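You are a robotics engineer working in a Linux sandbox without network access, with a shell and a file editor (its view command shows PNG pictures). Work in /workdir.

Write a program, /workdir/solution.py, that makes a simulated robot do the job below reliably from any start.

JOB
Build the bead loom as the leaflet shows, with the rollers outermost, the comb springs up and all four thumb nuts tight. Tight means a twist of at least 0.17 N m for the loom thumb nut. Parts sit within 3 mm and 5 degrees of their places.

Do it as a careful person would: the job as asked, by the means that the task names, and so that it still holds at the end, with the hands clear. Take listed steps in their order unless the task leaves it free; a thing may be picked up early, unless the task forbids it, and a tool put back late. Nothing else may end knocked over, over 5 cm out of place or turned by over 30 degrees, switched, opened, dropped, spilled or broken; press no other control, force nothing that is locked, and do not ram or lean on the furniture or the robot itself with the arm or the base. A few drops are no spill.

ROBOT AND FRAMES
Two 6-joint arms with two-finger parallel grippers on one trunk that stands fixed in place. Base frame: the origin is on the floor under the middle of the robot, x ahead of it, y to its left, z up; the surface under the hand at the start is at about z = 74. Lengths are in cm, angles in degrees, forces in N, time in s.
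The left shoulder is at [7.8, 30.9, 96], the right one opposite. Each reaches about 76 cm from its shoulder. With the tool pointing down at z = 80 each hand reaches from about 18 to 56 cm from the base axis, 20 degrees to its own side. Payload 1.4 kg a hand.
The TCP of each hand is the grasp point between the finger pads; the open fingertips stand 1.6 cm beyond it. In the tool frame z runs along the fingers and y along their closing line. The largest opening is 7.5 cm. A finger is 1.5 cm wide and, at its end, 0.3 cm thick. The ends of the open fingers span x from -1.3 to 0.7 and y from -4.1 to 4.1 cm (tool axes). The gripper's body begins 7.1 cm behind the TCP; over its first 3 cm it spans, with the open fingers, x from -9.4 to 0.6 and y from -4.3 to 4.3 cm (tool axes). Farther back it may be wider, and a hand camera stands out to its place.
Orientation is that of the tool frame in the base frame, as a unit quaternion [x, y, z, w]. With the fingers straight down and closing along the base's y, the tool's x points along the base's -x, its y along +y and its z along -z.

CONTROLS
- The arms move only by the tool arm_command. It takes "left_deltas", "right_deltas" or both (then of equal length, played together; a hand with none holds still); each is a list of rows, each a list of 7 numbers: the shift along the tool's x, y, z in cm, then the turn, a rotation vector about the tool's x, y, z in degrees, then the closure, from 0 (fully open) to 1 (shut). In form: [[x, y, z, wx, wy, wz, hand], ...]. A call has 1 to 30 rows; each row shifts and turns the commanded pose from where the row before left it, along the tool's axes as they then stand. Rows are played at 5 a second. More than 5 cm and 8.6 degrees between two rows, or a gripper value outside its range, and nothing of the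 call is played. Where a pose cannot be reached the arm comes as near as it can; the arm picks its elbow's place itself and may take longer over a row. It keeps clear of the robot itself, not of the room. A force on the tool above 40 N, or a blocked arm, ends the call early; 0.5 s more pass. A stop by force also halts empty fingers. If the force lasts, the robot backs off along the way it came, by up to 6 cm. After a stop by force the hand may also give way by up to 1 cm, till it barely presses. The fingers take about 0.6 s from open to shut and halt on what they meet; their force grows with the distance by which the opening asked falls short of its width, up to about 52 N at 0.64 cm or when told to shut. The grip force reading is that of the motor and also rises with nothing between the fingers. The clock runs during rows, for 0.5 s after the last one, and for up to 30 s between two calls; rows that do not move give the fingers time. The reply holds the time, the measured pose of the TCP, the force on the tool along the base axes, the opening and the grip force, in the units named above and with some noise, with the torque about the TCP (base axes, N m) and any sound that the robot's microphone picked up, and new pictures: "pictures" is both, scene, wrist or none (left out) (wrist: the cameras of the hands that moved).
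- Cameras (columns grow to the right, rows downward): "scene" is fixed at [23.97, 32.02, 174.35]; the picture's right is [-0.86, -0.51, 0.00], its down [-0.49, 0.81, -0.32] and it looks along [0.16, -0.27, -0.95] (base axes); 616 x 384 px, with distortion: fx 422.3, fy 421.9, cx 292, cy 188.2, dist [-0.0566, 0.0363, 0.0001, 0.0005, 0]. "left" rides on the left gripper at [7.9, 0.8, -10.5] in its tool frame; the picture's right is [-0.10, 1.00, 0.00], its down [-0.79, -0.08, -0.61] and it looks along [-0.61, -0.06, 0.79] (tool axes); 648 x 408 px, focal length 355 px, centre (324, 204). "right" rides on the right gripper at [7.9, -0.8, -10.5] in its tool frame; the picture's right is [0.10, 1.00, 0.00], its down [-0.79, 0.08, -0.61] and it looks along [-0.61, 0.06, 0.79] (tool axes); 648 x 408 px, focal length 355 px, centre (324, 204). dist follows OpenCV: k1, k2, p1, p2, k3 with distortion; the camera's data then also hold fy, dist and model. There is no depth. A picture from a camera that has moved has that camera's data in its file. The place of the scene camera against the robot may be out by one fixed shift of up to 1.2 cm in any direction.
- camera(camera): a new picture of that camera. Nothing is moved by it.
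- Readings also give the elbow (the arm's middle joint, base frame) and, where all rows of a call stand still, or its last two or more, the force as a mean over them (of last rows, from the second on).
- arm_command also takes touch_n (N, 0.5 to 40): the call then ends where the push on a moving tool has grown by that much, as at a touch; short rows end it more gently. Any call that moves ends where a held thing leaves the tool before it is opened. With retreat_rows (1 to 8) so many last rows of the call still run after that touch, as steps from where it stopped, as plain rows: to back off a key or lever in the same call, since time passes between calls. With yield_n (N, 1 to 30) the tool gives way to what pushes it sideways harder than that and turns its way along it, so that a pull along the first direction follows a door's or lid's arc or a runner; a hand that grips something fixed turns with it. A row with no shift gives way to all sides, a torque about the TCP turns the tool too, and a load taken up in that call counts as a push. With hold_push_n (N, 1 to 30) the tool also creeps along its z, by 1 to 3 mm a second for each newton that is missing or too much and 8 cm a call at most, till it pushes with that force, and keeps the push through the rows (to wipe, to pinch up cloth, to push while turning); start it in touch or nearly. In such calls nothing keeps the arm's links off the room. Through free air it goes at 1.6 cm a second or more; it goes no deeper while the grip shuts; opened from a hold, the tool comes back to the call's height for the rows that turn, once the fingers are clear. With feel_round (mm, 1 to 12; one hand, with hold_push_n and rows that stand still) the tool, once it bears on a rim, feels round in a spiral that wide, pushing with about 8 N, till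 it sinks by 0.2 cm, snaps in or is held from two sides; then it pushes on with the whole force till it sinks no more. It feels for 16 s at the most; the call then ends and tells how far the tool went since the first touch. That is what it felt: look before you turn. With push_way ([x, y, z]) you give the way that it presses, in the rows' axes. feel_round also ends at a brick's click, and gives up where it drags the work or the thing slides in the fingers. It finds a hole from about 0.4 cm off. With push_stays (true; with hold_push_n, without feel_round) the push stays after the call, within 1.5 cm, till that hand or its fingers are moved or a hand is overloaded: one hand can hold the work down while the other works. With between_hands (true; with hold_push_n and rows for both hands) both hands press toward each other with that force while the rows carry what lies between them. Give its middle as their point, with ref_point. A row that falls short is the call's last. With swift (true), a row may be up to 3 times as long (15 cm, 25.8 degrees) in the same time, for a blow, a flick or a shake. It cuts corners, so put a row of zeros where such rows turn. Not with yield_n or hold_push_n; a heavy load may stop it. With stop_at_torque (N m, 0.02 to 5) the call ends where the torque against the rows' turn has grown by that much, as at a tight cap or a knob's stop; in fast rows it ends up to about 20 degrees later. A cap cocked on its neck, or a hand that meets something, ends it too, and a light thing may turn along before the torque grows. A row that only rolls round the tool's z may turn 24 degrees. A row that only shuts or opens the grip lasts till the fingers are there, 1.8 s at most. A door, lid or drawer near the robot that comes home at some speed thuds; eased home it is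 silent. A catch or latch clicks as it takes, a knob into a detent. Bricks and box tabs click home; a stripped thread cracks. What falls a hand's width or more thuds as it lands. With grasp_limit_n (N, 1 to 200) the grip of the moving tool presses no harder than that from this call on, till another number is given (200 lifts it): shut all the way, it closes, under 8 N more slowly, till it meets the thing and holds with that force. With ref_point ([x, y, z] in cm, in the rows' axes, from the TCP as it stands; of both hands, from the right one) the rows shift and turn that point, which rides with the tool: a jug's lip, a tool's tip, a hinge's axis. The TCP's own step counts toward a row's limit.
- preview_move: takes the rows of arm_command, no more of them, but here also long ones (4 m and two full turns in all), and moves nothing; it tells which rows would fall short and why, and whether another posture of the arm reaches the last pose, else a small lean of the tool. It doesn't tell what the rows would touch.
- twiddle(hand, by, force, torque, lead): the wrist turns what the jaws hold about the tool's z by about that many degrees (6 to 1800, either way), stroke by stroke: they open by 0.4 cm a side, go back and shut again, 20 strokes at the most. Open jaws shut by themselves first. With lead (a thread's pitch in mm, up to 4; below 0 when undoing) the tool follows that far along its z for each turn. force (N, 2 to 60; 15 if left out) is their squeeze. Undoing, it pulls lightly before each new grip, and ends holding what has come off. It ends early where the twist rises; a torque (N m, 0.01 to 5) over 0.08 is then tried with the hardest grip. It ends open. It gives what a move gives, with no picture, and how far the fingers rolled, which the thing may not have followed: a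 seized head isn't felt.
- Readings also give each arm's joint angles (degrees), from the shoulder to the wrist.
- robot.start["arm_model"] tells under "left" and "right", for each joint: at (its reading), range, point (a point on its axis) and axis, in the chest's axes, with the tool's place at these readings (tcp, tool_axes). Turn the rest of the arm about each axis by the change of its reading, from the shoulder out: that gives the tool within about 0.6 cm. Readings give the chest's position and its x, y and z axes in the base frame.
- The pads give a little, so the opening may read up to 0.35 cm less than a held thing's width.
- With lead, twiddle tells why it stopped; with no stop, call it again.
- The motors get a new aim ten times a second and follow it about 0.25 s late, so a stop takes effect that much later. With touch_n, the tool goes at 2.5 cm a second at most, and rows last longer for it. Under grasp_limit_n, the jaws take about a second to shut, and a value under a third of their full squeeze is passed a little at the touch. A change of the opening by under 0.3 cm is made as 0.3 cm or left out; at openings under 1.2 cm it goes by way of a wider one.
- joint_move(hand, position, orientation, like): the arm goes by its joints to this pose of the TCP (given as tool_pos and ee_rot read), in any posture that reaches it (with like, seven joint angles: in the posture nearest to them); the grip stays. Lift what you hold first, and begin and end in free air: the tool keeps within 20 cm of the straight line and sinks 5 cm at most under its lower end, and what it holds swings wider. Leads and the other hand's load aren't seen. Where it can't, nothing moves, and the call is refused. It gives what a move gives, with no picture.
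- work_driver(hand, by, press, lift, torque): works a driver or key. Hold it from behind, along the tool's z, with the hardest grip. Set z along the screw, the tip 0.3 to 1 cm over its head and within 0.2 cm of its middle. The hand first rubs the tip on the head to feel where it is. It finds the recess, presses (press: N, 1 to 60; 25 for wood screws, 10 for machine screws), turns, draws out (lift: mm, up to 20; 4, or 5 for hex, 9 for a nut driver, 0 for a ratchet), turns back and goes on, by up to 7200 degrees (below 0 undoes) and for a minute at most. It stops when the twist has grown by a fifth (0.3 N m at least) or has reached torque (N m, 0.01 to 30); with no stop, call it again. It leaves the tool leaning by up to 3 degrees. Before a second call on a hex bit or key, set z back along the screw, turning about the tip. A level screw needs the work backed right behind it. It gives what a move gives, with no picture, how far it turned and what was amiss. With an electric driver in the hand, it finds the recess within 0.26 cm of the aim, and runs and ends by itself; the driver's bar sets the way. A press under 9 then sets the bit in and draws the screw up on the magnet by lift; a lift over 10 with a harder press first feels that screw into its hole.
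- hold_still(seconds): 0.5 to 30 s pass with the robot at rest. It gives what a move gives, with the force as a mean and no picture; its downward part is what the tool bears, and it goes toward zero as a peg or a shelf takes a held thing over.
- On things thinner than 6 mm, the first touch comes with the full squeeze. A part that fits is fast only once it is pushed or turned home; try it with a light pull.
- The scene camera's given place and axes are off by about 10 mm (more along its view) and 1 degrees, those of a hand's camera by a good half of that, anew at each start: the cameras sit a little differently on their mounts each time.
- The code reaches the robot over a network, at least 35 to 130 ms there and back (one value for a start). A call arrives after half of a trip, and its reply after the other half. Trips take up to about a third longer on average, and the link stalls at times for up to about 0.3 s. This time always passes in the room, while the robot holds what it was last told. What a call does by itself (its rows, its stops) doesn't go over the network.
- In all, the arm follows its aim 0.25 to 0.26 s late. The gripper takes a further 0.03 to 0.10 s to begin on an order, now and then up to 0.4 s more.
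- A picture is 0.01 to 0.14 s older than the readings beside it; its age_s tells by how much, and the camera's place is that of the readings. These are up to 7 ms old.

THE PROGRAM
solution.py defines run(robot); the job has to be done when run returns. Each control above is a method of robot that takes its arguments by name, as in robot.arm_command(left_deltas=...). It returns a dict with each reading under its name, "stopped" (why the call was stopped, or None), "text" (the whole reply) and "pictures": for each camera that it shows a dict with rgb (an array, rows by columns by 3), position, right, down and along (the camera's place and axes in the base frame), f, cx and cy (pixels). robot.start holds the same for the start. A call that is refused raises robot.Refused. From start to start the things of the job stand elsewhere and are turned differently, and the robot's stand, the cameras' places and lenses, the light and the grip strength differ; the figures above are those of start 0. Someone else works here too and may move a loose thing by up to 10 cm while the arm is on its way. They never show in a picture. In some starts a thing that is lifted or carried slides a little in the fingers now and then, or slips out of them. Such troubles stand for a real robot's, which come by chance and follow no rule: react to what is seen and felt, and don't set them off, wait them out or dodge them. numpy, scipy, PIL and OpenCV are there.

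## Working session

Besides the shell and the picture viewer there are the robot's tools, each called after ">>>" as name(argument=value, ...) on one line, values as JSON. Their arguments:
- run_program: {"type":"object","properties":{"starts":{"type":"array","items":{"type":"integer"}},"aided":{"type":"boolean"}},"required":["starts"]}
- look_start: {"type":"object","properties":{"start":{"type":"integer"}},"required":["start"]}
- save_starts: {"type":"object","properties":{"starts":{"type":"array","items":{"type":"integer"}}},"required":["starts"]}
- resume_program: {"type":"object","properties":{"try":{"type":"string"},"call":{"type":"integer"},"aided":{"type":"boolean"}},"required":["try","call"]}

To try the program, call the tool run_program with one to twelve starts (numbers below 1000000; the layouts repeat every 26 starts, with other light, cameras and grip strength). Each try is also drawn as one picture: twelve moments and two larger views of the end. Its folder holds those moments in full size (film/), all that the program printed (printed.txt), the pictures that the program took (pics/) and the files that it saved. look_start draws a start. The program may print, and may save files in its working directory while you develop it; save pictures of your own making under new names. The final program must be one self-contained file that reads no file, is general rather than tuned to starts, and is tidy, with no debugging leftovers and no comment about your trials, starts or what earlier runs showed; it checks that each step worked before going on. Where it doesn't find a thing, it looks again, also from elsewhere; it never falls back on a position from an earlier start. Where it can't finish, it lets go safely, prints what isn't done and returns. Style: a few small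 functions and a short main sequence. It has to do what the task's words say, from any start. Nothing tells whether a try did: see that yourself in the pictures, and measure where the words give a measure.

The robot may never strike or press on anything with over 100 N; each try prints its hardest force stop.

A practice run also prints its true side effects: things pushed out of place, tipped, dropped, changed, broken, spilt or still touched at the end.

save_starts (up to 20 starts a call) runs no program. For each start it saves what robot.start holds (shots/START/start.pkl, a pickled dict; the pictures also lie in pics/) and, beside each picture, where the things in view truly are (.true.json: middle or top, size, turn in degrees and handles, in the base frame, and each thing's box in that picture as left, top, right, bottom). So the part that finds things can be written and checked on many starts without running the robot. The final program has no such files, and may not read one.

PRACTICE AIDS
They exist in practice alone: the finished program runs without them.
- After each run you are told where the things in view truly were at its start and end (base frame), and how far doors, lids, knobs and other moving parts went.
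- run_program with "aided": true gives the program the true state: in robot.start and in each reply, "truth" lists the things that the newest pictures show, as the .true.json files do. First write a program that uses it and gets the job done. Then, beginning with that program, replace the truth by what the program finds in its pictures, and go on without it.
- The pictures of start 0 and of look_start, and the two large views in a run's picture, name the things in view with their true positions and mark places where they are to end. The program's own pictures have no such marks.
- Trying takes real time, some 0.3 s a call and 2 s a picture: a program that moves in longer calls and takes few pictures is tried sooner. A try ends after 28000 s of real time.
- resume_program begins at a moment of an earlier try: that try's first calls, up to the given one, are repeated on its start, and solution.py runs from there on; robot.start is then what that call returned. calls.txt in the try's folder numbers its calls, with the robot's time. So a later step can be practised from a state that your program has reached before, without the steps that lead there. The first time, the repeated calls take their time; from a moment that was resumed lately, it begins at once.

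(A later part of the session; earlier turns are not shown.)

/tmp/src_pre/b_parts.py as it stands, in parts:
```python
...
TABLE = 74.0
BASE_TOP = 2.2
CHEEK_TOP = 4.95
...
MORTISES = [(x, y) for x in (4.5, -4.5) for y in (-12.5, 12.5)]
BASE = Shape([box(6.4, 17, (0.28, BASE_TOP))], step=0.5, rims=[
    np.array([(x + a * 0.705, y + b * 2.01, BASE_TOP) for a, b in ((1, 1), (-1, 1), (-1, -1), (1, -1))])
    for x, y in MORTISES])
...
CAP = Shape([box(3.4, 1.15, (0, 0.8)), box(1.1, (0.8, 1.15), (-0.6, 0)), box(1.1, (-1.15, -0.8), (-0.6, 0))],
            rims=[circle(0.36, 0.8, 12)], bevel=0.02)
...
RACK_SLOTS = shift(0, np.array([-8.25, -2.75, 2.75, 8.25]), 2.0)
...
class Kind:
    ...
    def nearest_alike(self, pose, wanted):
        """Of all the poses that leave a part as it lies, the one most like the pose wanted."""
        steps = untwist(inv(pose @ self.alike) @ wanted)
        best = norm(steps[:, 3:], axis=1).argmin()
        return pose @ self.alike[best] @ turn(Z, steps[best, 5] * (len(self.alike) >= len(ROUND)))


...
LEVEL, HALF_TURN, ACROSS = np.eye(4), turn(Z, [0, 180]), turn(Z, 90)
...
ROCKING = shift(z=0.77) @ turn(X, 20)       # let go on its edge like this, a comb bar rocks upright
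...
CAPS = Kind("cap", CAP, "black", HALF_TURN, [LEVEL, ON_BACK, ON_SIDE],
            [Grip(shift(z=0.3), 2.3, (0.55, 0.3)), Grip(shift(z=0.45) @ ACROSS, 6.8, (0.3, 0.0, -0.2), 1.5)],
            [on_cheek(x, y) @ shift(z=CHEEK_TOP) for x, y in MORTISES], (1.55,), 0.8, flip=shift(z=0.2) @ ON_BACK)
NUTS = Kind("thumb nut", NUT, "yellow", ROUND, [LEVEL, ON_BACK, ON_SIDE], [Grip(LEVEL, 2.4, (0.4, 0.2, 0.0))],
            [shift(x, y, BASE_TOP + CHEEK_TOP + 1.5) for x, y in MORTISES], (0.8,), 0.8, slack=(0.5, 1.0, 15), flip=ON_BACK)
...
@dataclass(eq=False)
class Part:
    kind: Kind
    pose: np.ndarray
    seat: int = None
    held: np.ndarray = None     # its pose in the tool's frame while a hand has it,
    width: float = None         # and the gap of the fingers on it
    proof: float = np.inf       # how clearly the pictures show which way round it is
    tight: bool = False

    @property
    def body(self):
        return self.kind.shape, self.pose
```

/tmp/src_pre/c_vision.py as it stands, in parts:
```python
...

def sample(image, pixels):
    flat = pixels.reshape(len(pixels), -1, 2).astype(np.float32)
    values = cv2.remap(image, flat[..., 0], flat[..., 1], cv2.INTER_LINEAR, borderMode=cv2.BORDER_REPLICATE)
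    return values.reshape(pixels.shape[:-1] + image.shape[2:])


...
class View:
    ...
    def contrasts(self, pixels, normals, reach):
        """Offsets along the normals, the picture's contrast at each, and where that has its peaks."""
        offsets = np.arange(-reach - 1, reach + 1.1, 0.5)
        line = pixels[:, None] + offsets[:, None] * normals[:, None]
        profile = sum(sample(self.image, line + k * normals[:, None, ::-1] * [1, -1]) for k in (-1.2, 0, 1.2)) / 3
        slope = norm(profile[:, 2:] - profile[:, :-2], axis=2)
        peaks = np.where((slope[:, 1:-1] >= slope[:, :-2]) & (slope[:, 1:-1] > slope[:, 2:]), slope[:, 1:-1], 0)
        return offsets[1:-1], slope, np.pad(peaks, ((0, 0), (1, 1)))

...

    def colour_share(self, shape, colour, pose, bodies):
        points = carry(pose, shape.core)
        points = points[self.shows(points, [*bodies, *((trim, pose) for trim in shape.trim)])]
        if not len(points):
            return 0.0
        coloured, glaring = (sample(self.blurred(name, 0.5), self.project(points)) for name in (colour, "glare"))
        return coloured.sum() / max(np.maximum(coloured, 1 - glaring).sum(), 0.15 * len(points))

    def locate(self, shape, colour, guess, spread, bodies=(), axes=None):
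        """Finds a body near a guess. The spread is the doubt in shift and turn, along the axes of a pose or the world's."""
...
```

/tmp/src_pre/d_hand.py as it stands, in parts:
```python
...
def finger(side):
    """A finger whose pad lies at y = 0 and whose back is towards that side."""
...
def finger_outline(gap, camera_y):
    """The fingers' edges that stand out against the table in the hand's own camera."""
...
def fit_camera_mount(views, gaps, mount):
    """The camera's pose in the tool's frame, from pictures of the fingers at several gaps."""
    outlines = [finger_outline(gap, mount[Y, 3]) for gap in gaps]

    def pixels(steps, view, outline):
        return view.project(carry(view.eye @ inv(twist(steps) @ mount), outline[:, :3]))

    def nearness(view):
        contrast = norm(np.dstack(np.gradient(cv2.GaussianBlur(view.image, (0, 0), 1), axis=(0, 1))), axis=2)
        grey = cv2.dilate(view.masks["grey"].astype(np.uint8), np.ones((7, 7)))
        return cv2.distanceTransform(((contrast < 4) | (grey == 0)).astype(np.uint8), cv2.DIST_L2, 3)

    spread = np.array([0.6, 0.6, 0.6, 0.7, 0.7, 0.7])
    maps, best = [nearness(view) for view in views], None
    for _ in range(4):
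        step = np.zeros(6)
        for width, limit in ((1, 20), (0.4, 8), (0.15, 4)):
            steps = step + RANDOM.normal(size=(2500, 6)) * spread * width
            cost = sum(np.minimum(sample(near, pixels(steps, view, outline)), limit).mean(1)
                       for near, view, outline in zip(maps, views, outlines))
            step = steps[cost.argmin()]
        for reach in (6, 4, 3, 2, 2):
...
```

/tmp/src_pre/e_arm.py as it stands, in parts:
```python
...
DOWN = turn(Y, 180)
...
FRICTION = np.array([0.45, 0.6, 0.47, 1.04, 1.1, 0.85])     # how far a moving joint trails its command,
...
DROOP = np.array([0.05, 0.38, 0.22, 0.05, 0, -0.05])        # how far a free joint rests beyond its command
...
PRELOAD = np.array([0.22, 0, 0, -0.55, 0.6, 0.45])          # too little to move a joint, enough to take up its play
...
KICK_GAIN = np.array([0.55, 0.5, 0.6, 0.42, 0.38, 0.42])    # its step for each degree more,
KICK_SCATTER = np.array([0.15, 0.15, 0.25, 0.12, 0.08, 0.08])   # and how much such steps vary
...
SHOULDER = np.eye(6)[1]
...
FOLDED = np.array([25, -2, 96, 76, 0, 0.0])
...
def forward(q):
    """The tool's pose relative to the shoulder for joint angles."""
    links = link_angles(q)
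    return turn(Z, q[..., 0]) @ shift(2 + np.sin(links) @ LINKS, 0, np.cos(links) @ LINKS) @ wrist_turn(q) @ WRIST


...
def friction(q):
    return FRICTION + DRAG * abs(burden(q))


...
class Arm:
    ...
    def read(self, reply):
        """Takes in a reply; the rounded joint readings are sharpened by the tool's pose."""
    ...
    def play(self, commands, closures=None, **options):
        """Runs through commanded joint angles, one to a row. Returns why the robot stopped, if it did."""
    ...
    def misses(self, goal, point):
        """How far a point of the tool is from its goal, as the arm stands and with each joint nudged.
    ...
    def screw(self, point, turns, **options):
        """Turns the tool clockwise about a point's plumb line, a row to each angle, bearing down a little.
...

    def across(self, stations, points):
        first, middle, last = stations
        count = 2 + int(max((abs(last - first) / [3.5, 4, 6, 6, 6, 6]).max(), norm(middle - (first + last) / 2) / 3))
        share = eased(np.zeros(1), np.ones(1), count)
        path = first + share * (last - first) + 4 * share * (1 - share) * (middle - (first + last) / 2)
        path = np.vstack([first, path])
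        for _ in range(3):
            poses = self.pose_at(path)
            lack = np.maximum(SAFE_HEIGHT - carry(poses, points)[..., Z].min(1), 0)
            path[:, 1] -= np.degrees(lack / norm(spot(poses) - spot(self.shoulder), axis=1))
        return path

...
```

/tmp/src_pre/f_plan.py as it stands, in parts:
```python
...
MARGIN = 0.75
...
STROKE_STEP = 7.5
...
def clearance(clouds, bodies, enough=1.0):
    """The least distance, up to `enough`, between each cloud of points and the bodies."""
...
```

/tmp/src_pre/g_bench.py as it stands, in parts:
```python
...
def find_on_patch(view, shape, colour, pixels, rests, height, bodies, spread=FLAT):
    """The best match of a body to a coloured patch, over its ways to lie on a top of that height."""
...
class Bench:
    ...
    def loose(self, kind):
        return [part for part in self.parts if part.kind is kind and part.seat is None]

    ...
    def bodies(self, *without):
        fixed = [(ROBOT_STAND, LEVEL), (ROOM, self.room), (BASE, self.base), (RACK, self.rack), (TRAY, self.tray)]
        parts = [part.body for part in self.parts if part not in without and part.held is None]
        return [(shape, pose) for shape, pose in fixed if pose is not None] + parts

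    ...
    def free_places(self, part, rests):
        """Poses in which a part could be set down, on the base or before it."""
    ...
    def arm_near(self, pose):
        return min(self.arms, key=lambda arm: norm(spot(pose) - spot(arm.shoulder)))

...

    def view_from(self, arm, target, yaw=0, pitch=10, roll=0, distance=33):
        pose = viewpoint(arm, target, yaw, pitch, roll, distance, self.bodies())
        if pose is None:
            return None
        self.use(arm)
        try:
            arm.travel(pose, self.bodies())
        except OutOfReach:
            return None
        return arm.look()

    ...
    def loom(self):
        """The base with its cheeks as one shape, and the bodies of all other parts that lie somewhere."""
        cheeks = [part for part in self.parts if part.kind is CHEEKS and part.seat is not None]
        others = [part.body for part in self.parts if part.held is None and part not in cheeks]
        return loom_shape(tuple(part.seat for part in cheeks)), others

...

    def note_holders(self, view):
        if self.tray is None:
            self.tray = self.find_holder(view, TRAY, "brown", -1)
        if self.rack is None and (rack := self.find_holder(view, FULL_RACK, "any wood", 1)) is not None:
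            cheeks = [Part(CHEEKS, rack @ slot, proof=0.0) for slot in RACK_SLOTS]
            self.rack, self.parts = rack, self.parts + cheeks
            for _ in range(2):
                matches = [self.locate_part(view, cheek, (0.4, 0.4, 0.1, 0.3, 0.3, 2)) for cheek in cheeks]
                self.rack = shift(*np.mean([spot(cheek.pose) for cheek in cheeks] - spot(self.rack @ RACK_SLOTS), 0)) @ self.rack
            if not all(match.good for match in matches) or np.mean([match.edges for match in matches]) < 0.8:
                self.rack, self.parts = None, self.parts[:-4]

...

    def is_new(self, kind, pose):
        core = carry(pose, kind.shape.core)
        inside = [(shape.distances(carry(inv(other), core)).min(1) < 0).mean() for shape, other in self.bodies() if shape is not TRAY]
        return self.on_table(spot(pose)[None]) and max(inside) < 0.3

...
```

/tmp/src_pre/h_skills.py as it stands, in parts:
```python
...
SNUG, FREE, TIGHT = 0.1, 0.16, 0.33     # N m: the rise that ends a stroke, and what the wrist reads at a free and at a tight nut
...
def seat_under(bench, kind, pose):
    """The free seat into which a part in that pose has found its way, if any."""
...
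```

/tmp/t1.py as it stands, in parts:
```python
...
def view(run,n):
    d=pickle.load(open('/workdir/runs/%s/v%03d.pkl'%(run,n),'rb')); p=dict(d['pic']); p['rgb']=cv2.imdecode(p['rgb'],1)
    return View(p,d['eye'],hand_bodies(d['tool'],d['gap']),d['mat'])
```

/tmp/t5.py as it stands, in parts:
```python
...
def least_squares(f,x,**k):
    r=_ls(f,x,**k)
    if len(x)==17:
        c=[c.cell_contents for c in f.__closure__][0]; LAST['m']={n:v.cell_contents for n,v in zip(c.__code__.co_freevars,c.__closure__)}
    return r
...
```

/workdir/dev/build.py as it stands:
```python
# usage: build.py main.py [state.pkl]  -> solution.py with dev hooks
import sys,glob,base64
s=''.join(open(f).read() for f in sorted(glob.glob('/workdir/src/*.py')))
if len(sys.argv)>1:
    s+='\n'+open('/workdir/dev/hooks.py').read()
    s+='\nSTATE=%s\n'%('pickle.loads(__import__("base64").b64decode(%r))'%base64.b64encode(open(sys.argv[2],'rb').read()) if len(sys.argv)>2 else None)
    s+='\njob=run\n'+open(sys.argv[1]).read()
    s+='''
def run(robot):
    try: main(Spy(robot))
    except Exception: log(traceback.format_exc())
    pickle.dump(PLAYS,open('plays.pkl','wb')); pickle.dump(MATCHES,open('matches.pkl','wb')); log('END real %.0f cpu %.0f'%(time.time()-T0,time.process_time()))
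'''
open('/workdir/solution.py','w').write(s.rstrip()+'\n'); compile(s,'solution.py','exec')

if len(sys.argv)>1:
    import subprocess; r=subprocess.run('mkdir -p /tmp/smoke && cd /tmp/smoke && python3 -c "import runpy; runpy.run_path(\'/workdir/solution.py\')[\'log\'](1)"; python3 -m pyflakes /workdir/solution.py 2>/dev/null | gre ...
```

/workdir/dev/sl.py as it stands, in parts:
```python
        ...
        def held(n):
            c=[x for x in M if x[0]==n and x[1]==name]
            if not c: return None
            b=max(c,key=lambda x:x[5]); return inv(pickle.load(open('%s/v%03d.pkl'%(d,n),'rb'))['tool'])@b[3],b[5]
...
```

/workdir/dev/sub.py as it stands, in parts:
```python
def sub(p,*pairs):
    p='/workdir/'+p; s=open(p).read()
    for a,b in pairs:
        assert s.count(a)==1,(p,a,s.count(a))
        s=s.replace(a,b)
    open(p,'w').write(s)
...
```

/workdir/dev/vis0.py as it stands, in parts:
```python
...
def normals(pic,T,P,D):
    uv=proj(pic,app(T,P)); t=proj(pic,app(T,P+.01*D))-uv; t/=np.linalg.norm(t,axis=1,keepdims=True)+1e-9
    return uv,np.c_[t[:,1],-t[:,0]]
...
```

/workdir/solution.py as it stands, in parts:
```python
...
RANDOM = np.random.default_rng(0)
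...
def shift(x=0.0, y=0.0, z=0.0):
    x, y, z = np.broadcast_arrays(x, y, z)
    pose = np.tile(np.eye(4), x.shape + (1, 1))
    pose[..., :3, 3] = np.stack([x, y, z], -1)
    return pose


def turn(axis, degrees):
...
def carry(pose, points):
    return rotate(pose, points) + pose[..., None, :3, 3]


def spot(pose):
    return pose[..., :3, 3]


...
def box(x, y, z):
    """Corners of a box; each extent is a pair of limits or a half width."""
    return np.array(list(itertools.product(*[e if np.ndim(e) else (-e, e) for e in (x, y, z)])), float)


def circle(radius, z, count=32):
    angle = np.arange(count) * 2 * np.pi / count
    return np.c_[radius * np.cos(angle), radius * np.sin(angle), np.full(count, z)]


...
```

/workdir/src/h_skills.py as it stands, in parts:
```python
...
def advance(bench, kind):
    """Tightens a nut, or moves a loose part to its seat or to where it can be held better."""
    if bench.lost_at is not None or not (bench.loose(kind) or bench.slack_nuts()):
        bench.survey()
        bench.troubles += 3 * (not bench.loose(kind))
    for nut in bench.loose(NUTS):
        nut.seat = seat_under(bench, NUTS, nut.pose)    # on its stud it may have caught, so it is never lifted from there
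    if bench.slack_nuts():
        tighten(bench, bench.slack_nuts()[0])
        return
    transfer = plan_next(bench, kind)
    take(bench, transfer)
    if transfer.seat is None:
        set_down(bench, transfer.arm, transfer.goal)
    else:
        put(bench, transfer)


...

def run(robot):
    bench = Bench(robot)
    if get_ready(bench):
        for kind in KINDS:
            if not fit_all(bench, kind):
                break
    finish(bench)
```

```bash
cd /workdir; cat dev/sub.py; awk 'length>120 {print FILENAME": "FNR": "$0}' src/*.py
```

```text
def sub(p,*pairs):
    p='/workdir/'+p; s=open(p).read()
    for a,b in pairs:
        assert s.count(a)==1,(p,a,s.count(a))
        s=s.replace(a,b)
    open(p,'w').write(s)
def between(p,a,b):
    s=open('/workdir/'+p).read(); i=s.index(a); return s[i:s.index(b,i)] if b else s[i:]
src/b_parts.py: 17: ], trim=[np.vstack([rod(0.3, CHEEK_TOP, 6.33, 16), circle(0.2, 6.47, 16)])], rims=[circle(0.32, CHEEK_TOP, 10)], bevel=0.025)
src/b_parts.py: 26: TRAY = Shape([box(5.2, 10.3, (0, 0.4)), box((3.8, 5.2), 10.3, (0.4, 1.9)), box((-5.2, -3.8), 10.3, (0.4, 1.9))], step=0.5)
src/b_parts.py: 63:                    for grip in self.grips for rank, reach in enumerate(grip.reaches) for angle in np.arange(0, 360, 7.5)]
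src/b_parts.py: 97:              + [Grip(shift(x, 0, 0.5) @ turn(X, way), 1.0, (0.35, 0.05), 3 * x - 12) for x in (4.5, 4.9) for way in (-90, 90)],
src/b_parts.py: 103:             [shift(x, y, BASE_TOP + CHEEK_TOP + 1.5) for x, y in MORTISES], (0.8,), 0.8, slack=(0.5, 1.0, 15), flip=ON_BACK)
src/b_parts.py: 112:                  [carry(CHEEKS.seats[seat], CHEEK.rims[0]) if seat in seats else rim for seat, rim in enumerate(BASE.rims)], 0.35)
src/c_vision.py: 48:         return self.seen >= 12 and self.edges > 0.55 and self.colour > (0.35 if self.edges > 0.8 and self.seen > 50 else 0.6)
src/c_vision.py: 142:         """Finds a body near a guess. The spread is the doubt in shift and turn, along the axes of a pose or the world's."""
src/c_vision.py: 185:         """For the edge samples that show: pixels, normals, shift along these for each step, and which are sure to stand out."""
src/c_vision.py: 211:         """The step near by that lays most edges on edges of the picture, looking farthest where the fit is held least."""
src/c_vision.py: 219:             steps = np.vstack([steps, steps[RANDOM.integers(len(steps), size=1500)] + RANDOM.normal(size=(1500, 6)) @ scatter * width])
src/c_vision.py: 242:         closeness = (np.exp(-(misses / 0.9) ** 2) * np.clip((contrast - 3) / 4, 0, 1)).mean() - 0.04 * step @ prior @ step / len(sure)
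src/d_hand.py: 19: WRIST_POINTS = np.vstack([circle(4.5, z, 12) for z in np.arange(-26, -10, 2.5)] + [circle(7.0, -16.6, 16)]) - [4.4, 0, 0]
src/d_hand.py: 74:                 found.append((view, outline[contrast > 8], (places + offsets[:, None] * normals)[contrast > 8], normals[contrast > 8]))
src/d_hand.py: 75:             fit = least_squares(lambda s: np.concatenate([((pixels(s, v, o) - p) * n).sum(1) for v, o, p, n in found] + [0.2 * s / spread]),
src/e_arm.py: 68:     rest = [shoulder, elbow, lean - shoulder - elbow, -np.arcsin(np.clip(m[..., 1, 2], -1, 1)), np.arctan2(m[..., 1, 0], m[..., 1, 1])]
src/e_arm.py: 90:     """Distance to the nearest joint limit, of which a straight elbow is the worst; negative beyond it or out of reach."""
src/e_arm.py: 100:     costs = (left ** 2).sum(1) + (changes * (effort @ changes)).sum((1, 2)) + 0.15 * ((slopes * KICK_SCATTER) ** 2).sum((1, 2))
src/e_arm.py: 171:                 if max(norm(steps[:, :3], axis=1).max() / 4.9, norm(steps[:, 3:], axis=1).max() / 8.5) < 1 + 2 * ("swift" in options):
src/e_arm.py: 189:         """Commands that take the joints along a path: they lead by the friction, and make the tool bear down with that force."""
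src/e_arm.py: 243:         kick = np.where(way != 0, way * (self.kicks[sides] + 2 * (friction(start) - FRICTION)) + change / KICK_GAIN, PRELOAD)
src/e_arm.py: 252:         self.check(self.play([command + SHOULDER * (np.sign(depth) * friction(command) + depth / drop * share) for share in (0, 0.5, 1, 1)]))
src/e_arm.py: 292:         self.play([self.angles + PRELOAD - DROOP] * 4, np.repeat([self.closure, np.clip(1 - gap / OPEN, 0, 1)], 2), **options)
src/e_arm.py: 328:             ways = [self.across([up[-1], middle * (1 - pull) + pull * np.r_[middle[0], FOLDED[1:4], middle[4:]], down[0]], points)
src/e_arm.py: 333:         if norm(spot(forward(self.command) - forward(self.motors))) > 4 or abs(self.command - self.motors)[3:].max() > 7:
src/f_plan.py: 10: AWKWARD_PICKS = [(0.6, 0.35, 0), (3, MARGIN, 20), (3, MARGIN, -20), (5, MARGIN, 40), (5, MARGIN, -40)]   # cost, margin, skew
src/f_plan.py: 42:     """For each way to hold a part: its cost, the tool's pose, the gap on the way in, and the part's pose in the hand."""
src/f_plan.py: 51:         self.tools[better], self.gaps[better], self.held[better] = other.tools[better], other.gaps[better], other.held[better]
src/f_plan.py: 75:     clouds = [carry(hold, hand_points(width + 0.1) + [[[x, 0, 0]] for x in (-0.25, 0.25)]) for hold, width in zip(kind.holds, kind.widths)]
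src/f_plan.py: 87:     costs = posture_costs(arm, tools, least_room, part.seat is not None) + ((sight - 38) / (40 if part.seat is None else 20)) ** 2
src/f_plan.py: 204:         holds = turn(Z, -np.arange(0, 360, STROKE_STEP)) @ shift(z=0.013 * abs(lean) - 0.22) @ turn(Y, lean) @ DOWN @ shift(z=-1.6)
src/f_plan.py: 207:             costs[usable] += np.where(clearance(carry(seat @ holds[usable], points), bench.bodies(nut)) > 0.1, 0, np.inf)
src/f_plan.py: 221:     poses = (np.array(bench.free_places(part, part.kind.rests)).reshape(-1, 1, 4, 4) @ part.kind.alike).reshape(-1, 4, 4)
src/g_bench.py: 33:     found = [np.argwhere(labels == label)[:, ::-1] for label in np.flatnonzero(np.bincount(labels.ravel()) >= least) if label]
src/g_bench.py: 45:         poses = shift(places[:, X], places[:, Y], height) @ turn(Z, RANDOM.uniform(0, 360, 1500)) @ shift(*-middle[:2]) @ rest
src/g_bench.py: 98:             known = any(np.allclose(part.kind.nearest_alike(pose, other), other) for other in poses if norm(spot(pose - other)) < 0.01)
src/g_bench.py: 105:         """Poses for righting a comb bar: on its edge, with one end over the side of the base to leave room for a finger."""
src/g_bench.py: 106:         poses = [self.base @ shift(x, y, BASE_TOP) @ way @ ROCKING for x in (-3.7, 3.7) for y in (-6.3, 6.3) for way in HALF_TURN]
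src/g_bench.py: 165:             sightings.append((arm.angles, inv(view.eye) @ match.pose @ shift(*BASE.centre), np.linalg.cholesky(inv(spread)).T))
src/g_bench.py: 195:         """Fits a part near its known pose, and notes where it is. If there is doubt, it is also tried the other way round."""
src/g_bench.py: 238:                     match = find_on_patch(view, self.loom()[0], "wood", pixels, [LEVEL], TABLE, [], (2, 2, 0.3, 0.5, 0.5, 6))
src/g_bench.py: 245:         pixels = np.argwhere(cv2.morphologyEx(view.masks["brown"].astype(np.uint8), cv2.MORPH_OPEN, np.ones((3, 3))))[:, ::-1]
src/g_bench.py: 252:         others = [view.locate(shape, colour, first.pose @ shift(y=step), spread, self.bodies()) for step in (-pitch, pitch)]
src/g_bench.py: 265:                 self.rack = shift(*np.mean([spot(cheek.pose) for cheek in cheeks] - spot(self.rack @ RACK_SLOTS), 0)) @ self.rack
src/g_bench.py: 271:         caps = [(CAP, shift(z=z) @ part.pose) for part in self.parts if part.kind is CAPS and part.seat is not None for z in (0, STUD_TIP)]
src/g_bench.py: 311:         inside = [(shape.distances(carry(inv(other), core)).min(1) < 0).mean() for shape, other in self.bodies() if shape is not TRAY]
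src/g_bench.py: 348:             if doubtful and (view := self.view_from(self.arm_near(doubtful[0].pose), spot(doubtful[0].pose), yaw, 20, 0, 28)):
src/h_skills.py: 3: IN_HAND = [(0.04, 0.03, 0.04, 0.4, 0.3, 0.4), (0.2, 0.05, 0.2, 0.7, 0.7, 0.7), (0.3, 0.05, 0.3, 1, 4, 1), (1, 0.1, 1, 2, 18, 2)]
src/h_skills.py: 8: SNUG, FREE, TIGHT = 0.1, 0.16, 0.33     # N m: the rise that ends a stroke, and what the wrist reads at a free and at a tight nut
src/h_skills.py: 97:     cap = min((part for part in bench.parts if part.kind is CAPS), key=lambda part: norm(spot(part.pose) - spot(nut.pose)))
src/h_skills.py: 191:     """Looks at a part from the side and notes it as fitted if it sits right; two clear pictures have to speak against it."""
src/h_skills.py: 195:         if bad >= 2 or not (view := bench.view_from(bench.working, spot(bench.base @ kind.seats[seat]), yaw, 22, 0, 25)):
src/h_skills.py: 271:             snug = not arm.screw(spot(place), np.arange(2, len(holds), 2) * STROKE_STEP, stop_at_torque=SNUG, swift=True) < 1.1 * SNUG
src/h_skills.py: 319:         nut.seat = seat_under(bench, NUTS, nut.pose)    # on its stud it may have caught, so it is never lifted from there
```

```bash
cd /workdir; cat > /tmp/tidy.py <<'EOF'
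exec(open('/workdir/dev/sub.py').read())
def br(p,*items):
    """each item: (text before break, text after break, indent)"""
    sub(p,*[(a+' '+b, a+'\n'+' '*n+b) for a,b,n in items])
br('src/b_parts.py',
 ('circle(0.2, 6.47, 16)])],','rims=[circle(0.32, CHEEK_TOP',4),
 ('box((-5.2, -3.8), 10.3, (0.4, 1.9))],','step=0.5)',13),
 ('for rank, reach in enumerate(grip.reaches)','for angle in',19),
 ('(0.35, 0.05), 3 * x - 12)','for x in (4.5, 4.9)',16),
 ('for x, y in MORTISES], (0.8,), 0.8,','slack=(0.5',12),
 ('if seat in seats else rim','for seat, rim in enumerate',18))
sub('src/c_vision.py',
 ('''        return self.seen >= 12 and self.edges > 0.55 and self.colour > (0.35 if self.edges > 0.8 and self.seen > 50 else 0.6)''',
  '''        least_colour = 0.35 if self.edges > 0.8 and self.seen > 50 else 0.6
        return self.seen >= 12 and self.edges > 0.55 and self.colour > least_colour'''),
 ('''"""Finds a body near a guess. The spread is the doubt in shift and turn, along the axes of a pose or the world's."""''',
  '''"""Finds a body near a guess. The spread is the doubt in shift and turn, along given axes or the world's."""'''),
 ('''"""For the edge samples that show: pixels, normals, shift along these for each step, and which are sure to stand out."""''',
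  '''"""For the edge samples that show: pixels, normals, shift along these for each step, and which stand out."""'''),
 ('''"""The step near by that lays most edges on edges of the picture, looking farthest where the fit is held least."""''',
  '''"""The step near by that lays most edges on the picture's; it looks farthest where the fit is held least."""'''),
 ('''            steps = np.vstack([steps, steps[RANDOM.integers(len(steps), size=1500)] + RANDOM.normal(size=(1500, 6)) @ scatter * width])''',
  '''            parents = steps[RANDOM.integers(len(steps), size=1500)]
            steps = np.vstack([steps, parents + RANDOM.normal(size=(1500, 6)) @ scatter * width])'''),
 ('''np.clip((contrast - 3) / 4, 0, 1)).mean() - 0.04 * step @ prior @ step / len(sure)''',
  '''np.clip((contrast - 3) / 4, 0, 1)).mean()
        closeness -= 0.04 * step @ prior @ step / len(sure)'''),
 ('''def sample(image, pixels):
''','''def sample(image, pixels):
    """The image's values at those pixels, read between its rows and columns."""
'''),
 ('''    def colour_share(self, shape, colour, pose, bodies):
''','''    def colour_share(self, shape, colour, pose, bodies):
        """How much of what shows of a body has that colour; glare counts neither way."""
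'''))
br('src/d_hand.py',('for z in np.arange(-26, -10, 2.5)]','+ [circle(7.0',25))
sub('src/d_hand.py',
 ('''                found.append((view, outline[contrast > 8], (places + offsets[:, None] * normals)[contrast > 8], normals[contrast > 8]))
            fit = least_squares(lambda s: np.concatenate([((pixels(s, v, o) - p) * n).sum(1) for v, o, p, n in found] + [0.2 * s / spread]),
                                step, loss="cauchy", f_scale=reach / 5)
''','''                clear = contrast > 8
                found.append((view, outline[clear], (places + offsets[:, None] * normals)[clear], normals[clear]))
            fit = least_squares(misses, step, loss="cauchy", f_scale=reach / 5, args=(found,))
'''),
 ('''    spread = np.array([0.6, 0.6, 0.6, 0.7, 0.7, 0.7])
    maps, best''','''    def misses(step, found):
        gaps = [((pixels(step, view, edges) - places) * normals).sum(1) for view, edges, places, normals in found]
        return np.concatenate(gaps + [0.2 * step / spread])

    maps, best'''.replace('gaps =','offsets =').replace('(gaps +','(offsets +')),
 ('''    outlines = [finger_outline(gap, mount[Y, 3]) for gap in gaps]
''','''    outlines = [finger_outline(gap, mount[Y, 3]) for gap in gaps]
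    spread = np.array([0.6, 0.6, 0.6, 0.7, 0.7, 0.7])
'''))
br('src/e_arm.py',
 ('rest = [shoulder, elbow, lean - shoulder - elbow,','-np.arcsin(',12),
 ('* way * x','y',0) if 0 else ('[command + SHOULDER * (np.sign(depth) * friction(command) + depth / drop * share)','for share in (0, 0.5, 1, 1)',30),
 ('self.play([self.angles + PRELOAD - DROOP] * 4,','np.repeat([self.closure',18))
sub('src/e_arm.py',
 ('''"""Distance to the nearest joint limit, of which a straight elbow is the worst; negative beyond it or out of reach."""''',
  '''"""Distance to the nearest joint limit, a straight elbow counting most; negative beyond it or out of reach."""'''),
 ('''.sum((1, 2)) + 0.15 * ((slopes * KICK_SCATTER) ** 2).sum((1, 2))''','''.sum((1, 2))
    costs += 0.15 * ((slopes * KICK_SCATTER) ** 2).sum((1, 2))'''),
 ('''                if max(norm(steps[:, :3], axis=1).max() / 4.9, norm(steps[:, 3:], axis=1).max() / 8.5) < 1 + 2 * ("swift" in options):''',
  '''                size = max(norm(steps[:, :3], axis=1).max() / 4.9, norm(steps[:, 3:], axis=1).max() / 8.5)
                if size < (3 if "swift" in options else 1):'''),
 ('''"""Commands that take the joints along a path: they lead by the friction, and make the tool bear down with that force."""''',
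  '''"""Commands that take the joints along a path: they lead by the friction and bear down with that force."""'''),
 ('''        kick = np.where(way != 0, way * (self.kicks[sides] + 2 * (friction(start) - FRICTION)) + change / KICK_GAIN, PRELOAD)''',
  '''        least = self.kicks[sides] + 2 * (friction(start) - FRICTION)
        kick = np.where(way != 0, way * least + change / KICK_GAIN, PRELOAD)'''),
 ('''            ways = [self.across([up[-1], middle * (1 - pull) + pull * np.r_[middle[0], FOLDED[1:4], middle[4:]], down[0]], points)
                    for pull in (0, 0.4, 0.8)]''',
  '''            drawn_in = np.r_[middle[0], FOLDED[1:4], middle[4:]]
            ways = [self.across([up[-1], middle * (1 - pull) + pull * drawn_in, down[0]], points)
                    for pull in (0, 0.4, 0.8)]'''),
 ('''        if norm(spot(forward(self.command) - forward(self.motors))) > 4 or abs(self.command - self.motors)[3:].max() > 7:''',
  '''        lag = norm(spot(forward(self.command) - forward(self.motors)))
        if lag > 4 or abs(self.command - self.motors)[3:].max() > 7:'''),
 ('''    def across(self, stations, points):
''','''    def across(self, stations, points):
        """A bow of joint angles through three stations, on which the hand stays above everything on the table."""
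'''))
sub('src/f_plan.py',
 ('''AWKWARD_PICKS = [(0.6, 0.35, 0), (3, MARGIN, 20), (3, MARGIN, -20), (5, MARGIN, 40), (5, MARGIN, -40)]   # cost, margin, skew''',
  '''AWKWARD_PICKS = [  # cost, margin, skew
    (0.6, 0.35, 0), (3, MARGIN, 20), (3, MARGIN, -20), (5, MARGIN, 40), (5, MARGIN, -40)]'''),
 ('''"""For each way to hold a part: its cost, the tool's pose, the gap on the way in, and the part's pose in the hand."""''',
  '''"""For each way to hold a part: its cost, the tool's pose, the gap on the way in and its pose in the hand."""'''),
 ('''        self.tools[better], self.gaps[better], self.held[better] = other.tools[better], other.gaps[better], other.held[better]''',
  '''        self.tools[better] = other.tools[better]
        self.gaps[better] = other.gaps[better]
        self.held[better] = other.held[better]'''),
 ('''part.seat is not None) + ((sight - 38) / (40 if part.seat is None else 20)) ** 2''',
  '''part.seat is not None)
    costs += ((sight - 38) / (40 if part.seat is None else 20)) ** 2'''),
 ('''        holds = turn(Z, -np.arange(0, 360, STROKE_STEP)) @ shift(z=0.013 * abs(lean) - 0.22) @ turn(Y, lean) @ DOWN @ shift(z=-1.6)''',
  '''        hold = shift(z=0.013 * abs(lean) - 0.22) @ turn(Y, lean) @ DOWN @ shift(z=-1.6)
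        holds = turn(Z, -np.arange(0, 360, STROKE_STEP)) @ hold'''),
 ('''            costs[usable] += np.where(clearance(carry(seat @ holds[usable], points), bench.bodies(nut)) > 0.1, 0, np.inf)''',
  '''            free = clearance(carry(seat @ holds[usable], points), bench.bodies(nut))
            costs[usable] += np.where(free > 0.1, 0, np.inf)'''),
 ('''    poses = (np.array(bench.free_places(part, part.kind.rests)).reshape(-1, 1, 4, 4) @ part.kind.alike).reshape(-1, 4, 4)''',
  '''    places = np.array(bench.free_places(part, part.kind.rests))
    poses = (places.reshape(-1, 1, 4, 4) @ part.kind.alike).reshape(-1, 4, 4)'''))
br('src/f_plan.py',('for x in (-0.25, 0.25)])','for hold, width in zip',14))
br('src/g_bench.py',
 ('found = [np.argwhere(labels == label)[:, ::-1]','for label in',13),
 ('known = any(np.allclose(part.kind.nearest_alike(pose, other), other)','for other in poses',24),
 ('poses = [self.base @ shift(x, y, BASE_TOP) @ way @ ROCKING','for x in (-3.7',17),
 ('sightings.append((arm.angles, inv(view.eye) @ match.pose @ shift(*BASE.centre),','np.linalg.cholesky',30),
 ('match = find_on_patch(view, self.loom()[0], "wood", pixels, [LEVEL], TABLE, [],','(2, 2, 0.3',42),
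 ('others = [view.locate(shape, colour, first.pose @ shift(y=step), spread, self.bodies())','for step in',18),
 ('caps = [(CAP, shift(z=z) @ part.pose)','for part in self.parts if part.kind is CAPS',16),
 ('carry(inv(other), core)).min(1) < 0).mean()','for shape, other in',18))
sub('src/g_bench.py',
 ('''        poses = shift(places[:, X], places[:, Y], height) @ turn(Z, RANDOM.uniform(0, 360, 1500)) @ shift(*-middle[:2]) @ rest''',
  '''        yaws = RANDOM.uniform(0, 360, 1500)
        poses = shift(places[:, X], places[:, Y], height) @ turn(Z, yaws) @ shift(*-middle[:2]) @ rest'''),
 ('''"""Poses for righting a comb bar: on its edge, with one end over the side of the base to leave room for a finger."""''',
  '''"""Poses for righting a comb bar: on its edge, one end over the base's side to leave room for a finger."""'''),
 ('''"""Fits a part near its known pose, and notes where it is. If there is doubt, it is also tried the other way round."""''',
  '''"""Fits a part near its known pose and notes where it is. In doubt it is also tried the other way round."""'''),
 ('''        pixels = np.argwhere(cv2.morphologyEx(view.masks["brown"].astype(np.uint8), cv2.MORPH_OPEN, np.ones((3, 3))))[:, ::-1]''',
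  '''        brown = cv2.morphologyEx(view.masks["brown"].astype(np.uint8), cv2.MORPH_OPEN, np.ones((3, 3)))
        pixels = np.argwhere(brown)[:, ::-1]'''),
 ('''                self.rack = shift(*np.mean([spot(cheek.pose) for cheek in cheeks] - spot(self.rack @ RACK_SLOTS), 0)) @ self.rack''',
  '''                offsets = [spot(cheek.pose) for cheek in cheeks] - spot(self.rack @ RACK_SLOTS)
                self.rack = shift(*np.mean(offsets, 0)) @ self.rack'''),
 ('''            if doubtful and (view := self.view_from(self.arm_near(doubtful[0].pose), spot(doubtful[0].pose), yaw, 20, 0, 28)):''',
  '''            if not doubtful:
                return
            if view := self.view_from(self.arm_near(doubtful[0].pose), spot(doubtful[0].pose), yaw, 20, 0, 28):'''),
 ('''    def view_from(self, arm, target, yaw=0, pitch=10, roll=0, distance=33):
''','''    def view_from(self, arm, target, yaw=0, pitch=10, roll=0, distance=33):
        """Takes the hand to where its camera sees the target, and a picture there. None if it cannot get there."""
'''),
 ('''    def note_holders(self, view):
''','''    def note_holders(self, view):
        """Adds the tray, and the rack with its cheeks, if they are not known and show whole."""
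'''),
 ('''    def is_new(self, kind, pose):
''','''    def is_new(self, kind, pose):
        """Whether a part in that pose would lie on the table, and not where something else is known to be."""
'''))
sub('src/b_parts.py',('''class Part:
''','''class Part:
    """One part of the kit: where it is, and the seat that it is fitted in, if any."""
'''))
br('src/h_skills.py',
 ('IN_HAND = [(0.04, 0.03, 0.04, 0.4, 0.3, 0.4), (0.2, 0.05, 0.2, 0.7, 0.7, 0.7),','(0.3, 0.05',11),
 ('cap = min((part for part in bench.parts if part.kind is CAPS),','key=lambda',14))
sub('src/h_skills.py',
 ('''SNUG, FREE, TIGHT = 0.1, 0.16, 0.33     # N m: the rise that ends a stroke, and what the wrist reads at a free and at a tight nut''',
  '''SNUG = 0.1                  # N m: the rise of the twist that ends a stroke
FREE, TIGHT = 0.16, 0.33    # N m: what the wrist reads, with its own friction, at a free and at a tight nut'''),
 ('''"""Looks at a part from the side and notes it as fitted if it sits right; two clear pictures have to speak against it."""''',
  '''"""Looks at a part from the side and notes it as fitted if it sits right. It takes two pictures to reject it."""'''),
 ('''        if bad >= 2 or not (view := bench.view_from(bench.working, spot(bench.base @ kind.seats[seat]), yaw, 22, 0, 25)):''',
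  '''        target = spot(bench.base @ kind.seats[seat])
        if bad >= 2 or not (view := bench.view_from(bench.working, target, yaw, 22, 0, 25)):'''),
 ('''            snug = not arm.screw(spot(place), np.arange(2, len(holds), 2) * STROKE_STEP, stop_at_torque=SNUG, swift=True) < 1.1 * SNUG''',
  '''            turns = np.arange(2, len(holds), 2) * STROKE_STEP
            snug = not arm.screw(spot(place), turns, stop_at_torque=SNUG, swift=True) < 1.1 * SNUG'''),
 ('''    for nut in bench.loose(NUTS):
        nut.seat = seat_under(bench, NUTS, nut.pose)    # on its stud it may have caught, so it is never lifted from there''',
  '''    for nut in bench.loose(NUTS):
        # on its stud it may have caught, so it is never lifted from there
        nut.seat = seat_under(bench, NUTS, nut.pose)'''),
 ('''def run(robot):
''','''def run(robot):
    """Cheeks, rollers, comb bars, caps and thumb nuts, in the order of the leaflet."""
'''))
EOF
python3 /tmp/tidy.py; awk 'length>120 {print FILENAME": "FNR": "length}' src/*.py; python3 dev/build.py; wc -l solution.py; diff -r /tmp/src_pre src | grep -c '^[<>]'; cat dev/dry.py | head -80
```

```text
2018 solution.py
169
# ideal arm + ideal vision: dry.py starts...
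exec(open('/workdir/dev/lib.py').read()); exec(open('/workdir/dev/lay.py').read())
N=[0]; V='-v' in sys.argv
def play(s,commands,closures=None,**o):
    N[0]+=1; c=np.array(commands)[-1]; assert np.isfinite(np.array(commands)).all(),'nan command'
    s.command=c.copy(); s.motors=s.aim if getattr(s,'aim',None) is not None else s.motors; s.aim=None
    if closures is not None: s.closure=float(np.ravel(closures)[-1]); s.gap=max(OPEN*(1-s.closure),WIDTH[0] if s.closure==1 else 0)
Arm.play=play; Arm.angles=property(lambda s:s.motors); Arm.resync=lambda s:None
_follow=Arm.follow
def follow(s,path,**o):
    if len(path): s.aim=np.array(path)[-1].copy()
    return _follow(s,path,**o)
Arm.follow=follow
def pulse(s,ch): N[0]+=1; s.motors=s.motors+ch; s.command=s.motors.copy()
Arm.pulse=pulse
WIDTH=[0]
_travel=Arm.travel
def travel(s,goal,bodies):
    _travel(s,goal,bodies); assert norm(spot(s.tool)-spot(goal))<.3,('travel',spot(s.tool),spot(goal))
Arm.travel=travel
def lower(arm,goal,entry,push,floor=-1): arm.motors=arm.angles_for(shift(z=max(floor,0))@goal@inv(arm.load.held)); arm.command=arm.motors.copy(); N[0]+=8
class FV:
    def locate(s,shape,colour,guess,*a,**k): return Match(guess,100,1,1,0.5)
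    def locate_within(s,shape,colour,guess,*a,**k): return Match(guess,100,1,1,0.9)
Arm.look=lambda s:FV()
_take=take
import builtins
def print(*a,**k):
    if len(a)==1:
        OUT.append('[%s]'%a[0])
        if b.troubles>1: raise KeyError
    else: builtins.print(*a,**k)
_fa=fit_all
def fit_all(*a):
    try: return _fa(*a)
    except KeyError: return False
def take(b,t):
    sk=norm(untwist(inv(t.pick@t.held)@t.part.pose)[3:]); OUT.append('skew%.0f'%sk if sk>1 else 'tight' if t.gap-t.width<1 and t.width<6 else ''); OUT.append('E' if t.width>6 else '')
    WIDTH[0]=t.width; OUT.append('%s%s%s(%.1f)'%(t.part.kind.name[:3].upper() if t.seat is None else '',t.arm.name[0],'' if t.seat is None else t.seat,t.cost)); return _take(b,t)
def start_thread(b,a): return True
def tighten(b,n):
    arm,h=plan_stroke(b,n); n.tight=True; OUT.append('<%s %d/%d>'%(arm.name[0],angle_between(h[0][:3,2],np.array([0,0,-1])).round(),(len(h)-1)*7.5))
for st in map(int,[a for a in sys.argv[1:] if a!='-v']):
    r=Rob(); r.start=pickle.load(open('/workdir/shots/%d/start.pkl'%st,'rb')); b=Bench(r); b.base,b.parts=layout(st); b.base=b.room=b.base@HALF_TURN[int(b.base[X,X]<0)]; t0=time.time(); OUT=[]
    b.survey=lambda:None; b.working=b.arms[0]; N[0]=0
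    cs=[p for p in b.parts if p.kind is CHEEKS]; d=spot(cs[0].pose)-spot(cs[1].pose); b.rack=shift(*np.mean([spot(p.pose) for p in cs],0)[:2],TABLE)@turn(Z,np.degrees(np.arctan2(d[1],d[0]))+90); b.tray=b.base@shift(-5,-31.75)
    for k in KINDS:
        OUT.append('|')
        for i in range(len(b.loose(k))):
            pass
        if len(b.loose(k))<len(k.seats): OUT.append('(%d known)'%len(b.loose(k)))
        seats=k.seats; k.seats=seats[:len(b.loose(k))]
        ok=fit_all(b,k); k.seats=seats
        if not ok: OUT.append('FAILED'); break
    print(st,' '.join(o for o in OUT if o),'%.0fs'%(time.time()-t0),N[0],flush=True)
```

```bash
cd /workdir; diff /tmp/src_pre/d_hand.py src/d_hand.py; diff /tmp/src_pre/e_arm.py src/e_arm.py | head -70; timeout 500 python3 dev/dry.py 0 2>&1 | tail -8
```

```text
19c19,20
< WRIST_POINTS = np.vstack([circle(4.5, z, 12) for z in np.arange(-26, -10, 2.5)] + [circle(7.0, -16.6, 16)]) - [4.4, 0, 0]
---
> WRIST_POINTS = np.vstack([circle(4.5, z, 12) for z in np.arange(-26, -10, 2.5)]
>                          + [circle(7.0, -16.6, 16)]) - [4.4, 0, 0]
50a52
>     spread = np.array([0.6, 0.6, 0.6, 0.7, 0.7, 0.7])
60c62,65
<     spread = np.array([0.6, 0.6, 0.6, 0.7, 0.7, 0.7])
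---
>     def misses(step, found):
>         offsets = [((pixels(step, view, edges) - places) * normals).sum(1) for view, edges, places, normals in found]
>         return np.concatenate(offsets + [0.2 * step / spread])
> 
74,76c79,81
<                 found.append((view, outline[contrast > 8], (places + offsets[:, None] * normals)[contrast > 8], normals[contrast > 8]))
<             fit = least_squares(lambda s: np.concatenate([((pixels(s, v, o) - p) * n).sum(1) for v, o, p, n in found] + [0.2 * s / spread]),
<                                 step, loss="cauchy", f_scale=reach / 5)
---
>                 clear = contrast > 8
>                 found.append((view, outline[clear], (places + offsets[:, None] * normals)[clear], normals[clear]))
>             fit = least_squares(misses, step, loss="cauchy", f_scale=reach / 5, args=(found,))
68c68,69
<     rest = [shoulder, elbow, lean - shoulder - elbow, -np.arcsin(np.clip(m[..., 1, 2], -1, 1)), np.arctan2(m[..., 1, 0], m[..., 1, 1])]
---
>     rest = [shoulder, elbow, lean - shoulder - elbow,
>             -np.arcsin(np.clip(m[..., 1, 2], -1, 1)), np.arctan2(m[..., 1, 0], m[..., 1, 1])]
90c91
<     """Distance to the nearest joint limit, of which a straight elbow is the worst; negative beyond it or out of reach."""
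---
>     """Distance to the nearest joint limit, a straight elbow counting most; negative beyond it or out of reach."""
100c101,102
<     costs = (left ** 2).sum(1) + (changes * (effort @ changes)).sum((1, 2)) + 0.15 * ((slopes * KICK_SCATTER) ** 2).sum((1, 2))
---
>     costs = (left ** 2).sum(1) + (changes * (effort @ changes)).sum((1, 2))
>     costs += 0.15 * ((slopes * KICK_SCATTER) ** 2).sum((1, 2))
171c173,174
<                 if max(norm(steps[:, :3], axis=1).max() / 4.9, norm(steps[:, 3:], axis=1).max() / 8.5) < 1 + 2 * ("swift" in options):
---
>                 size = max(norm(steps[:, :3], axis=1).max() / 4.9, norm(steps[:, 3:], axis=1).max() / 8.5)
>                 if size < (3 if "swift" in options else 1):
189c192
<         """Commands that take the joints along a path: they lead by the friction, and make the tool bear down with that force."""
---
>         """Commands that take the joints along a path: they lead by the friction and bear down with that force."""
243c246,247
<         kick = np.where(way != 0, way * (self.kicks[sides] + 2 * (friction(start) - FRICTION)) + change / KICK_GAIN, PRELOAD)
---
>         least = self.kicks[sides] + 2 * (friction(start) - FRICTION)
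>         kick = np.where(way != 0, way * least + change / KICK_GAIN, PRELOAD)
252c256,257
<         self.check(self.play([command + SHOULDER * (np.sign(depth) * friction(command) + depth / drop * share) for share in (0, 0.5, 1, 1)]))
---
>         self.check(self.play([command + SHOULDER * (np.sign(depth) * friction(command) + depth / drop * share)
>                               for share in (0, 0.5, 1, 1)]))
292c297,298
<         self.play([self.angles + PRELOAD - DROOP] * 4, np.repeat([self.closure, np.clip(1 - gap / OPEN, 0, 1)], 2), **options)
---
>         self.play([self.angles + PRELOAD - DROOP] * 4,
>                   np.repeat([self.closure, np.clip(1 - gap / OPEN, 0, 1)], 2), **options)
328c334,335
<             ways = [self.across([up[-1], middle * (1 - pull) + pull * np.r_[middle[0], FOLDED[1:4], middle[4:]], down[0]], points)
---
>             drawn_in = np.r_[middle[0], FOLDED[1:4], middle[4:]]
>             ways = [self.across([up[-1], middle * (1 - pull) + pull * drawn_in, down[0]], points)
333c340,341
<         if norm(spot(forward(self.command) - forward(self.motors))) > 4 or abs(self.command - self.motors)[3:].max() > 7:
---
>         lag = norm(spot(forward(self.command) - forward(self.motors)))
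>         if lag > 4 or abs(self.command - self.motors)[3:].max() > 7:
336a345
>         """A bow of joint angles through three stations, on which the hand stays above everything on the table."""
0 | l1(0.0) l3(0.0) E l0(5.9) E l2(1.8) | l1(3.1) r0(0.1) | r0(0.7) COMr(2.6) l1(0.0) | CAPl(9.1) l1(0.0) E r0(5.3) skew20 l3(5.9) r2(3.6) | (3 known) THUr(2.9) l1(0.4) <l 8/210> r0(2.1) <r 24/135> r2(0.2) <r 4/210> 26s 408
```

```bash
cd /workdir; diff <(cat /tmp/src_032/h_skills.py) <(cat /tmp/src_pre/h_skills.py); diff -rq /tmp/src_032 /tmp/src_pre
```

```text
6a7
> MOST_STEPS = 70             # for the parts of one kind
189,200d189
< def seat_error(bench, part, seat):
<     """How far, as shift and turn, the part is from that seat, as seen from the side."""
<     for yaw in (0, 40, -40, 70, -70):
<         view = bench.view_from(bench.working, spot(bench.base @ part.kind.seats[seat]), yaw, 22, 0, 25)
<         if view:
<             goal = part.pose = bench.locate_loom(view) @ part.kind.seats[seat]
<             if bench.locate_part(view, part, *ON_LOOM).edges > 0.7 and part.proof > 0.05:
<                 return untwist(inv(goal) @ part.pose)
<     bench.forget(part)
<     raise Trouble(f"the {part.kind.name} is not in its place")
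< 
< 
202,207c191,212
<     """Checks by the camera that a part sits right in that seat, and notes it as fitted."""
<     part.proof = 0.0 if part.kind is CHEEKS else np.inf
<     error = seat_error(bench, part, seat)
<     if np.greater([norm(error[:2]), abs(error[Z]), norm(error[3:])], part.kind.slack).any():
<         raise Trouble(f"the {part.kind.name} does not sit right")
<     part.seat, part.pose, bench.troubles = seat, bench.base @ part.kind.seats[seat], 0
---
>     """Looks at a part from the side and notes it as fitted if it sits right; two clear pictures have to speak against it."""
>     kind, good, bad = part.kind, 0, 0
>     part.seat, part.proof, seen = None, 0.0 if kind is CHEEKS else np.inf, None
>     for yaw in (0, 40, -40, 70, -70):
>         if bad >= 2 or not (view := bench.view_from(bench.working, spot(bench.base @ kind.seats[seat]), yaw, 22, 0, 25)):
>             continue
>         goal = bench.locate_loom(view) @ kind.seats[seat]
>         part.pose = max(goal @ HALF_TURN, key=lambda pose: pose[:3, X] @ part.pose[:3, X])
>         match = bench.locate_part(view, part, *ON_LOOM)
>         if match.good and part.proof > 0.05:
>             seen, weight = part.pose, 1 if match.edges > 0.7 else 0.5
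>             error = untwist(inv(goal) @ kind.nearest_alike(seen, goal))
>             if np.greater([norm(error[:2]), abs(error[Z]), norm(error[3:])], kind.slack).any():
>                 bad += weight
>             elif (good := good + weight) >= 1:
>                 part.seat, part.pose = seat, bench.base @ kind.seats[seat]
>                 return
>     if seen is None:
>         bench.forget(part)
>     else:
>         part.pose = seen
>     raise Trouble(f"the {kind.name} does not sit right")
214a220
>     bench.troubles = 0
258c264
<         arm.settle(place @ holds[0], FINGERTIPS, 0.15, tries=4)
---
>         arm.settle(NUTS.nearest_alike(place, arm.tool @ inv(holds[0])) @ holds[0], FINGERTIPS, 0.15, tries=4)
276c282
<     """The free seat into which a part in that pose has found its way, if any. A nut on its stud may have caught."""
---
>     """The free seat into which a part in that pose has found its way, if any."""
304c310
<         seat_error(bench, nut, nut.seat)
---
>         check_seat(bench, nut, nut.seat)
307,309c313,315
< def fit_one(bench, kind):
<     """Moves a loose part to its seat, or to where it can be held better."""
<     if bench.lost_at is not None or not bench.loose(kind):
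---
> def advance(bench, kind):
>     """Tightens a nut, or moves a loose part to its seat or to where it can be held better."""
>     if bench.lost_at is not None or not (bench.loose(kind) or bench.slack_nuts()):
312,314c318,322
<         for part in bench.loose(kind):
<             if (seat := seat_under(bench, kind, part.pose)) is not None:
<                 return check_seat(bench, part, seat)
---
>     for nut in bench.loose(NUTS):
>         nut.seat = seat_under(bench, NUTS, nut.pose)    # on its stud it may have caught, so it is never lifted from there
>     if bench.slack_nuts():
>         tighten(bench, bench.slack_nuts()[0])
>         return
328c336,338
<     for _ in range(40):
---
>     for _ in range(MOST_STEPS):
>         if not (troubled or bench.free_seats(kind) or bench.slack_nuts()):
>             return True
334,338d343
<             troubled = False
<             if bench.slack_nuts():
<                 tighten(bench, bench.slack_nuts()[0])
<             elif bench.free_seats(kind):
<                 fit_one(bench, kind)
340c345,346
<                 return True
---
>                 advance(bench, kind)
>             troubled = False
Files /tmp/src_032/h_skills.py and /tmp/src_pre/h_skills.py differ
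```

```bash
cd /workdir; rm -rf /tmp/src_033; cp -r src /tmp/src_033; python3 dev/build.py; grep -c "pickle\|open(" solution.py; tail -12 solution.py
```

```text
0
    undone += ["a thumb nut is not tight"] * len(bench.slack_nuts())
    print("Not done: " + ", ".join(undone) if undone else "The loom is built.")


def run(robot):
    """Cheeks, rollers, comb bars, caps and thumb nuts, in the order of the leaflet."""
    bench = Bench(robot)
    if get_ready(bench):
        for kind in KINDS:
            if not fit_all(bench, kind):
                break
    finish(bench)
```

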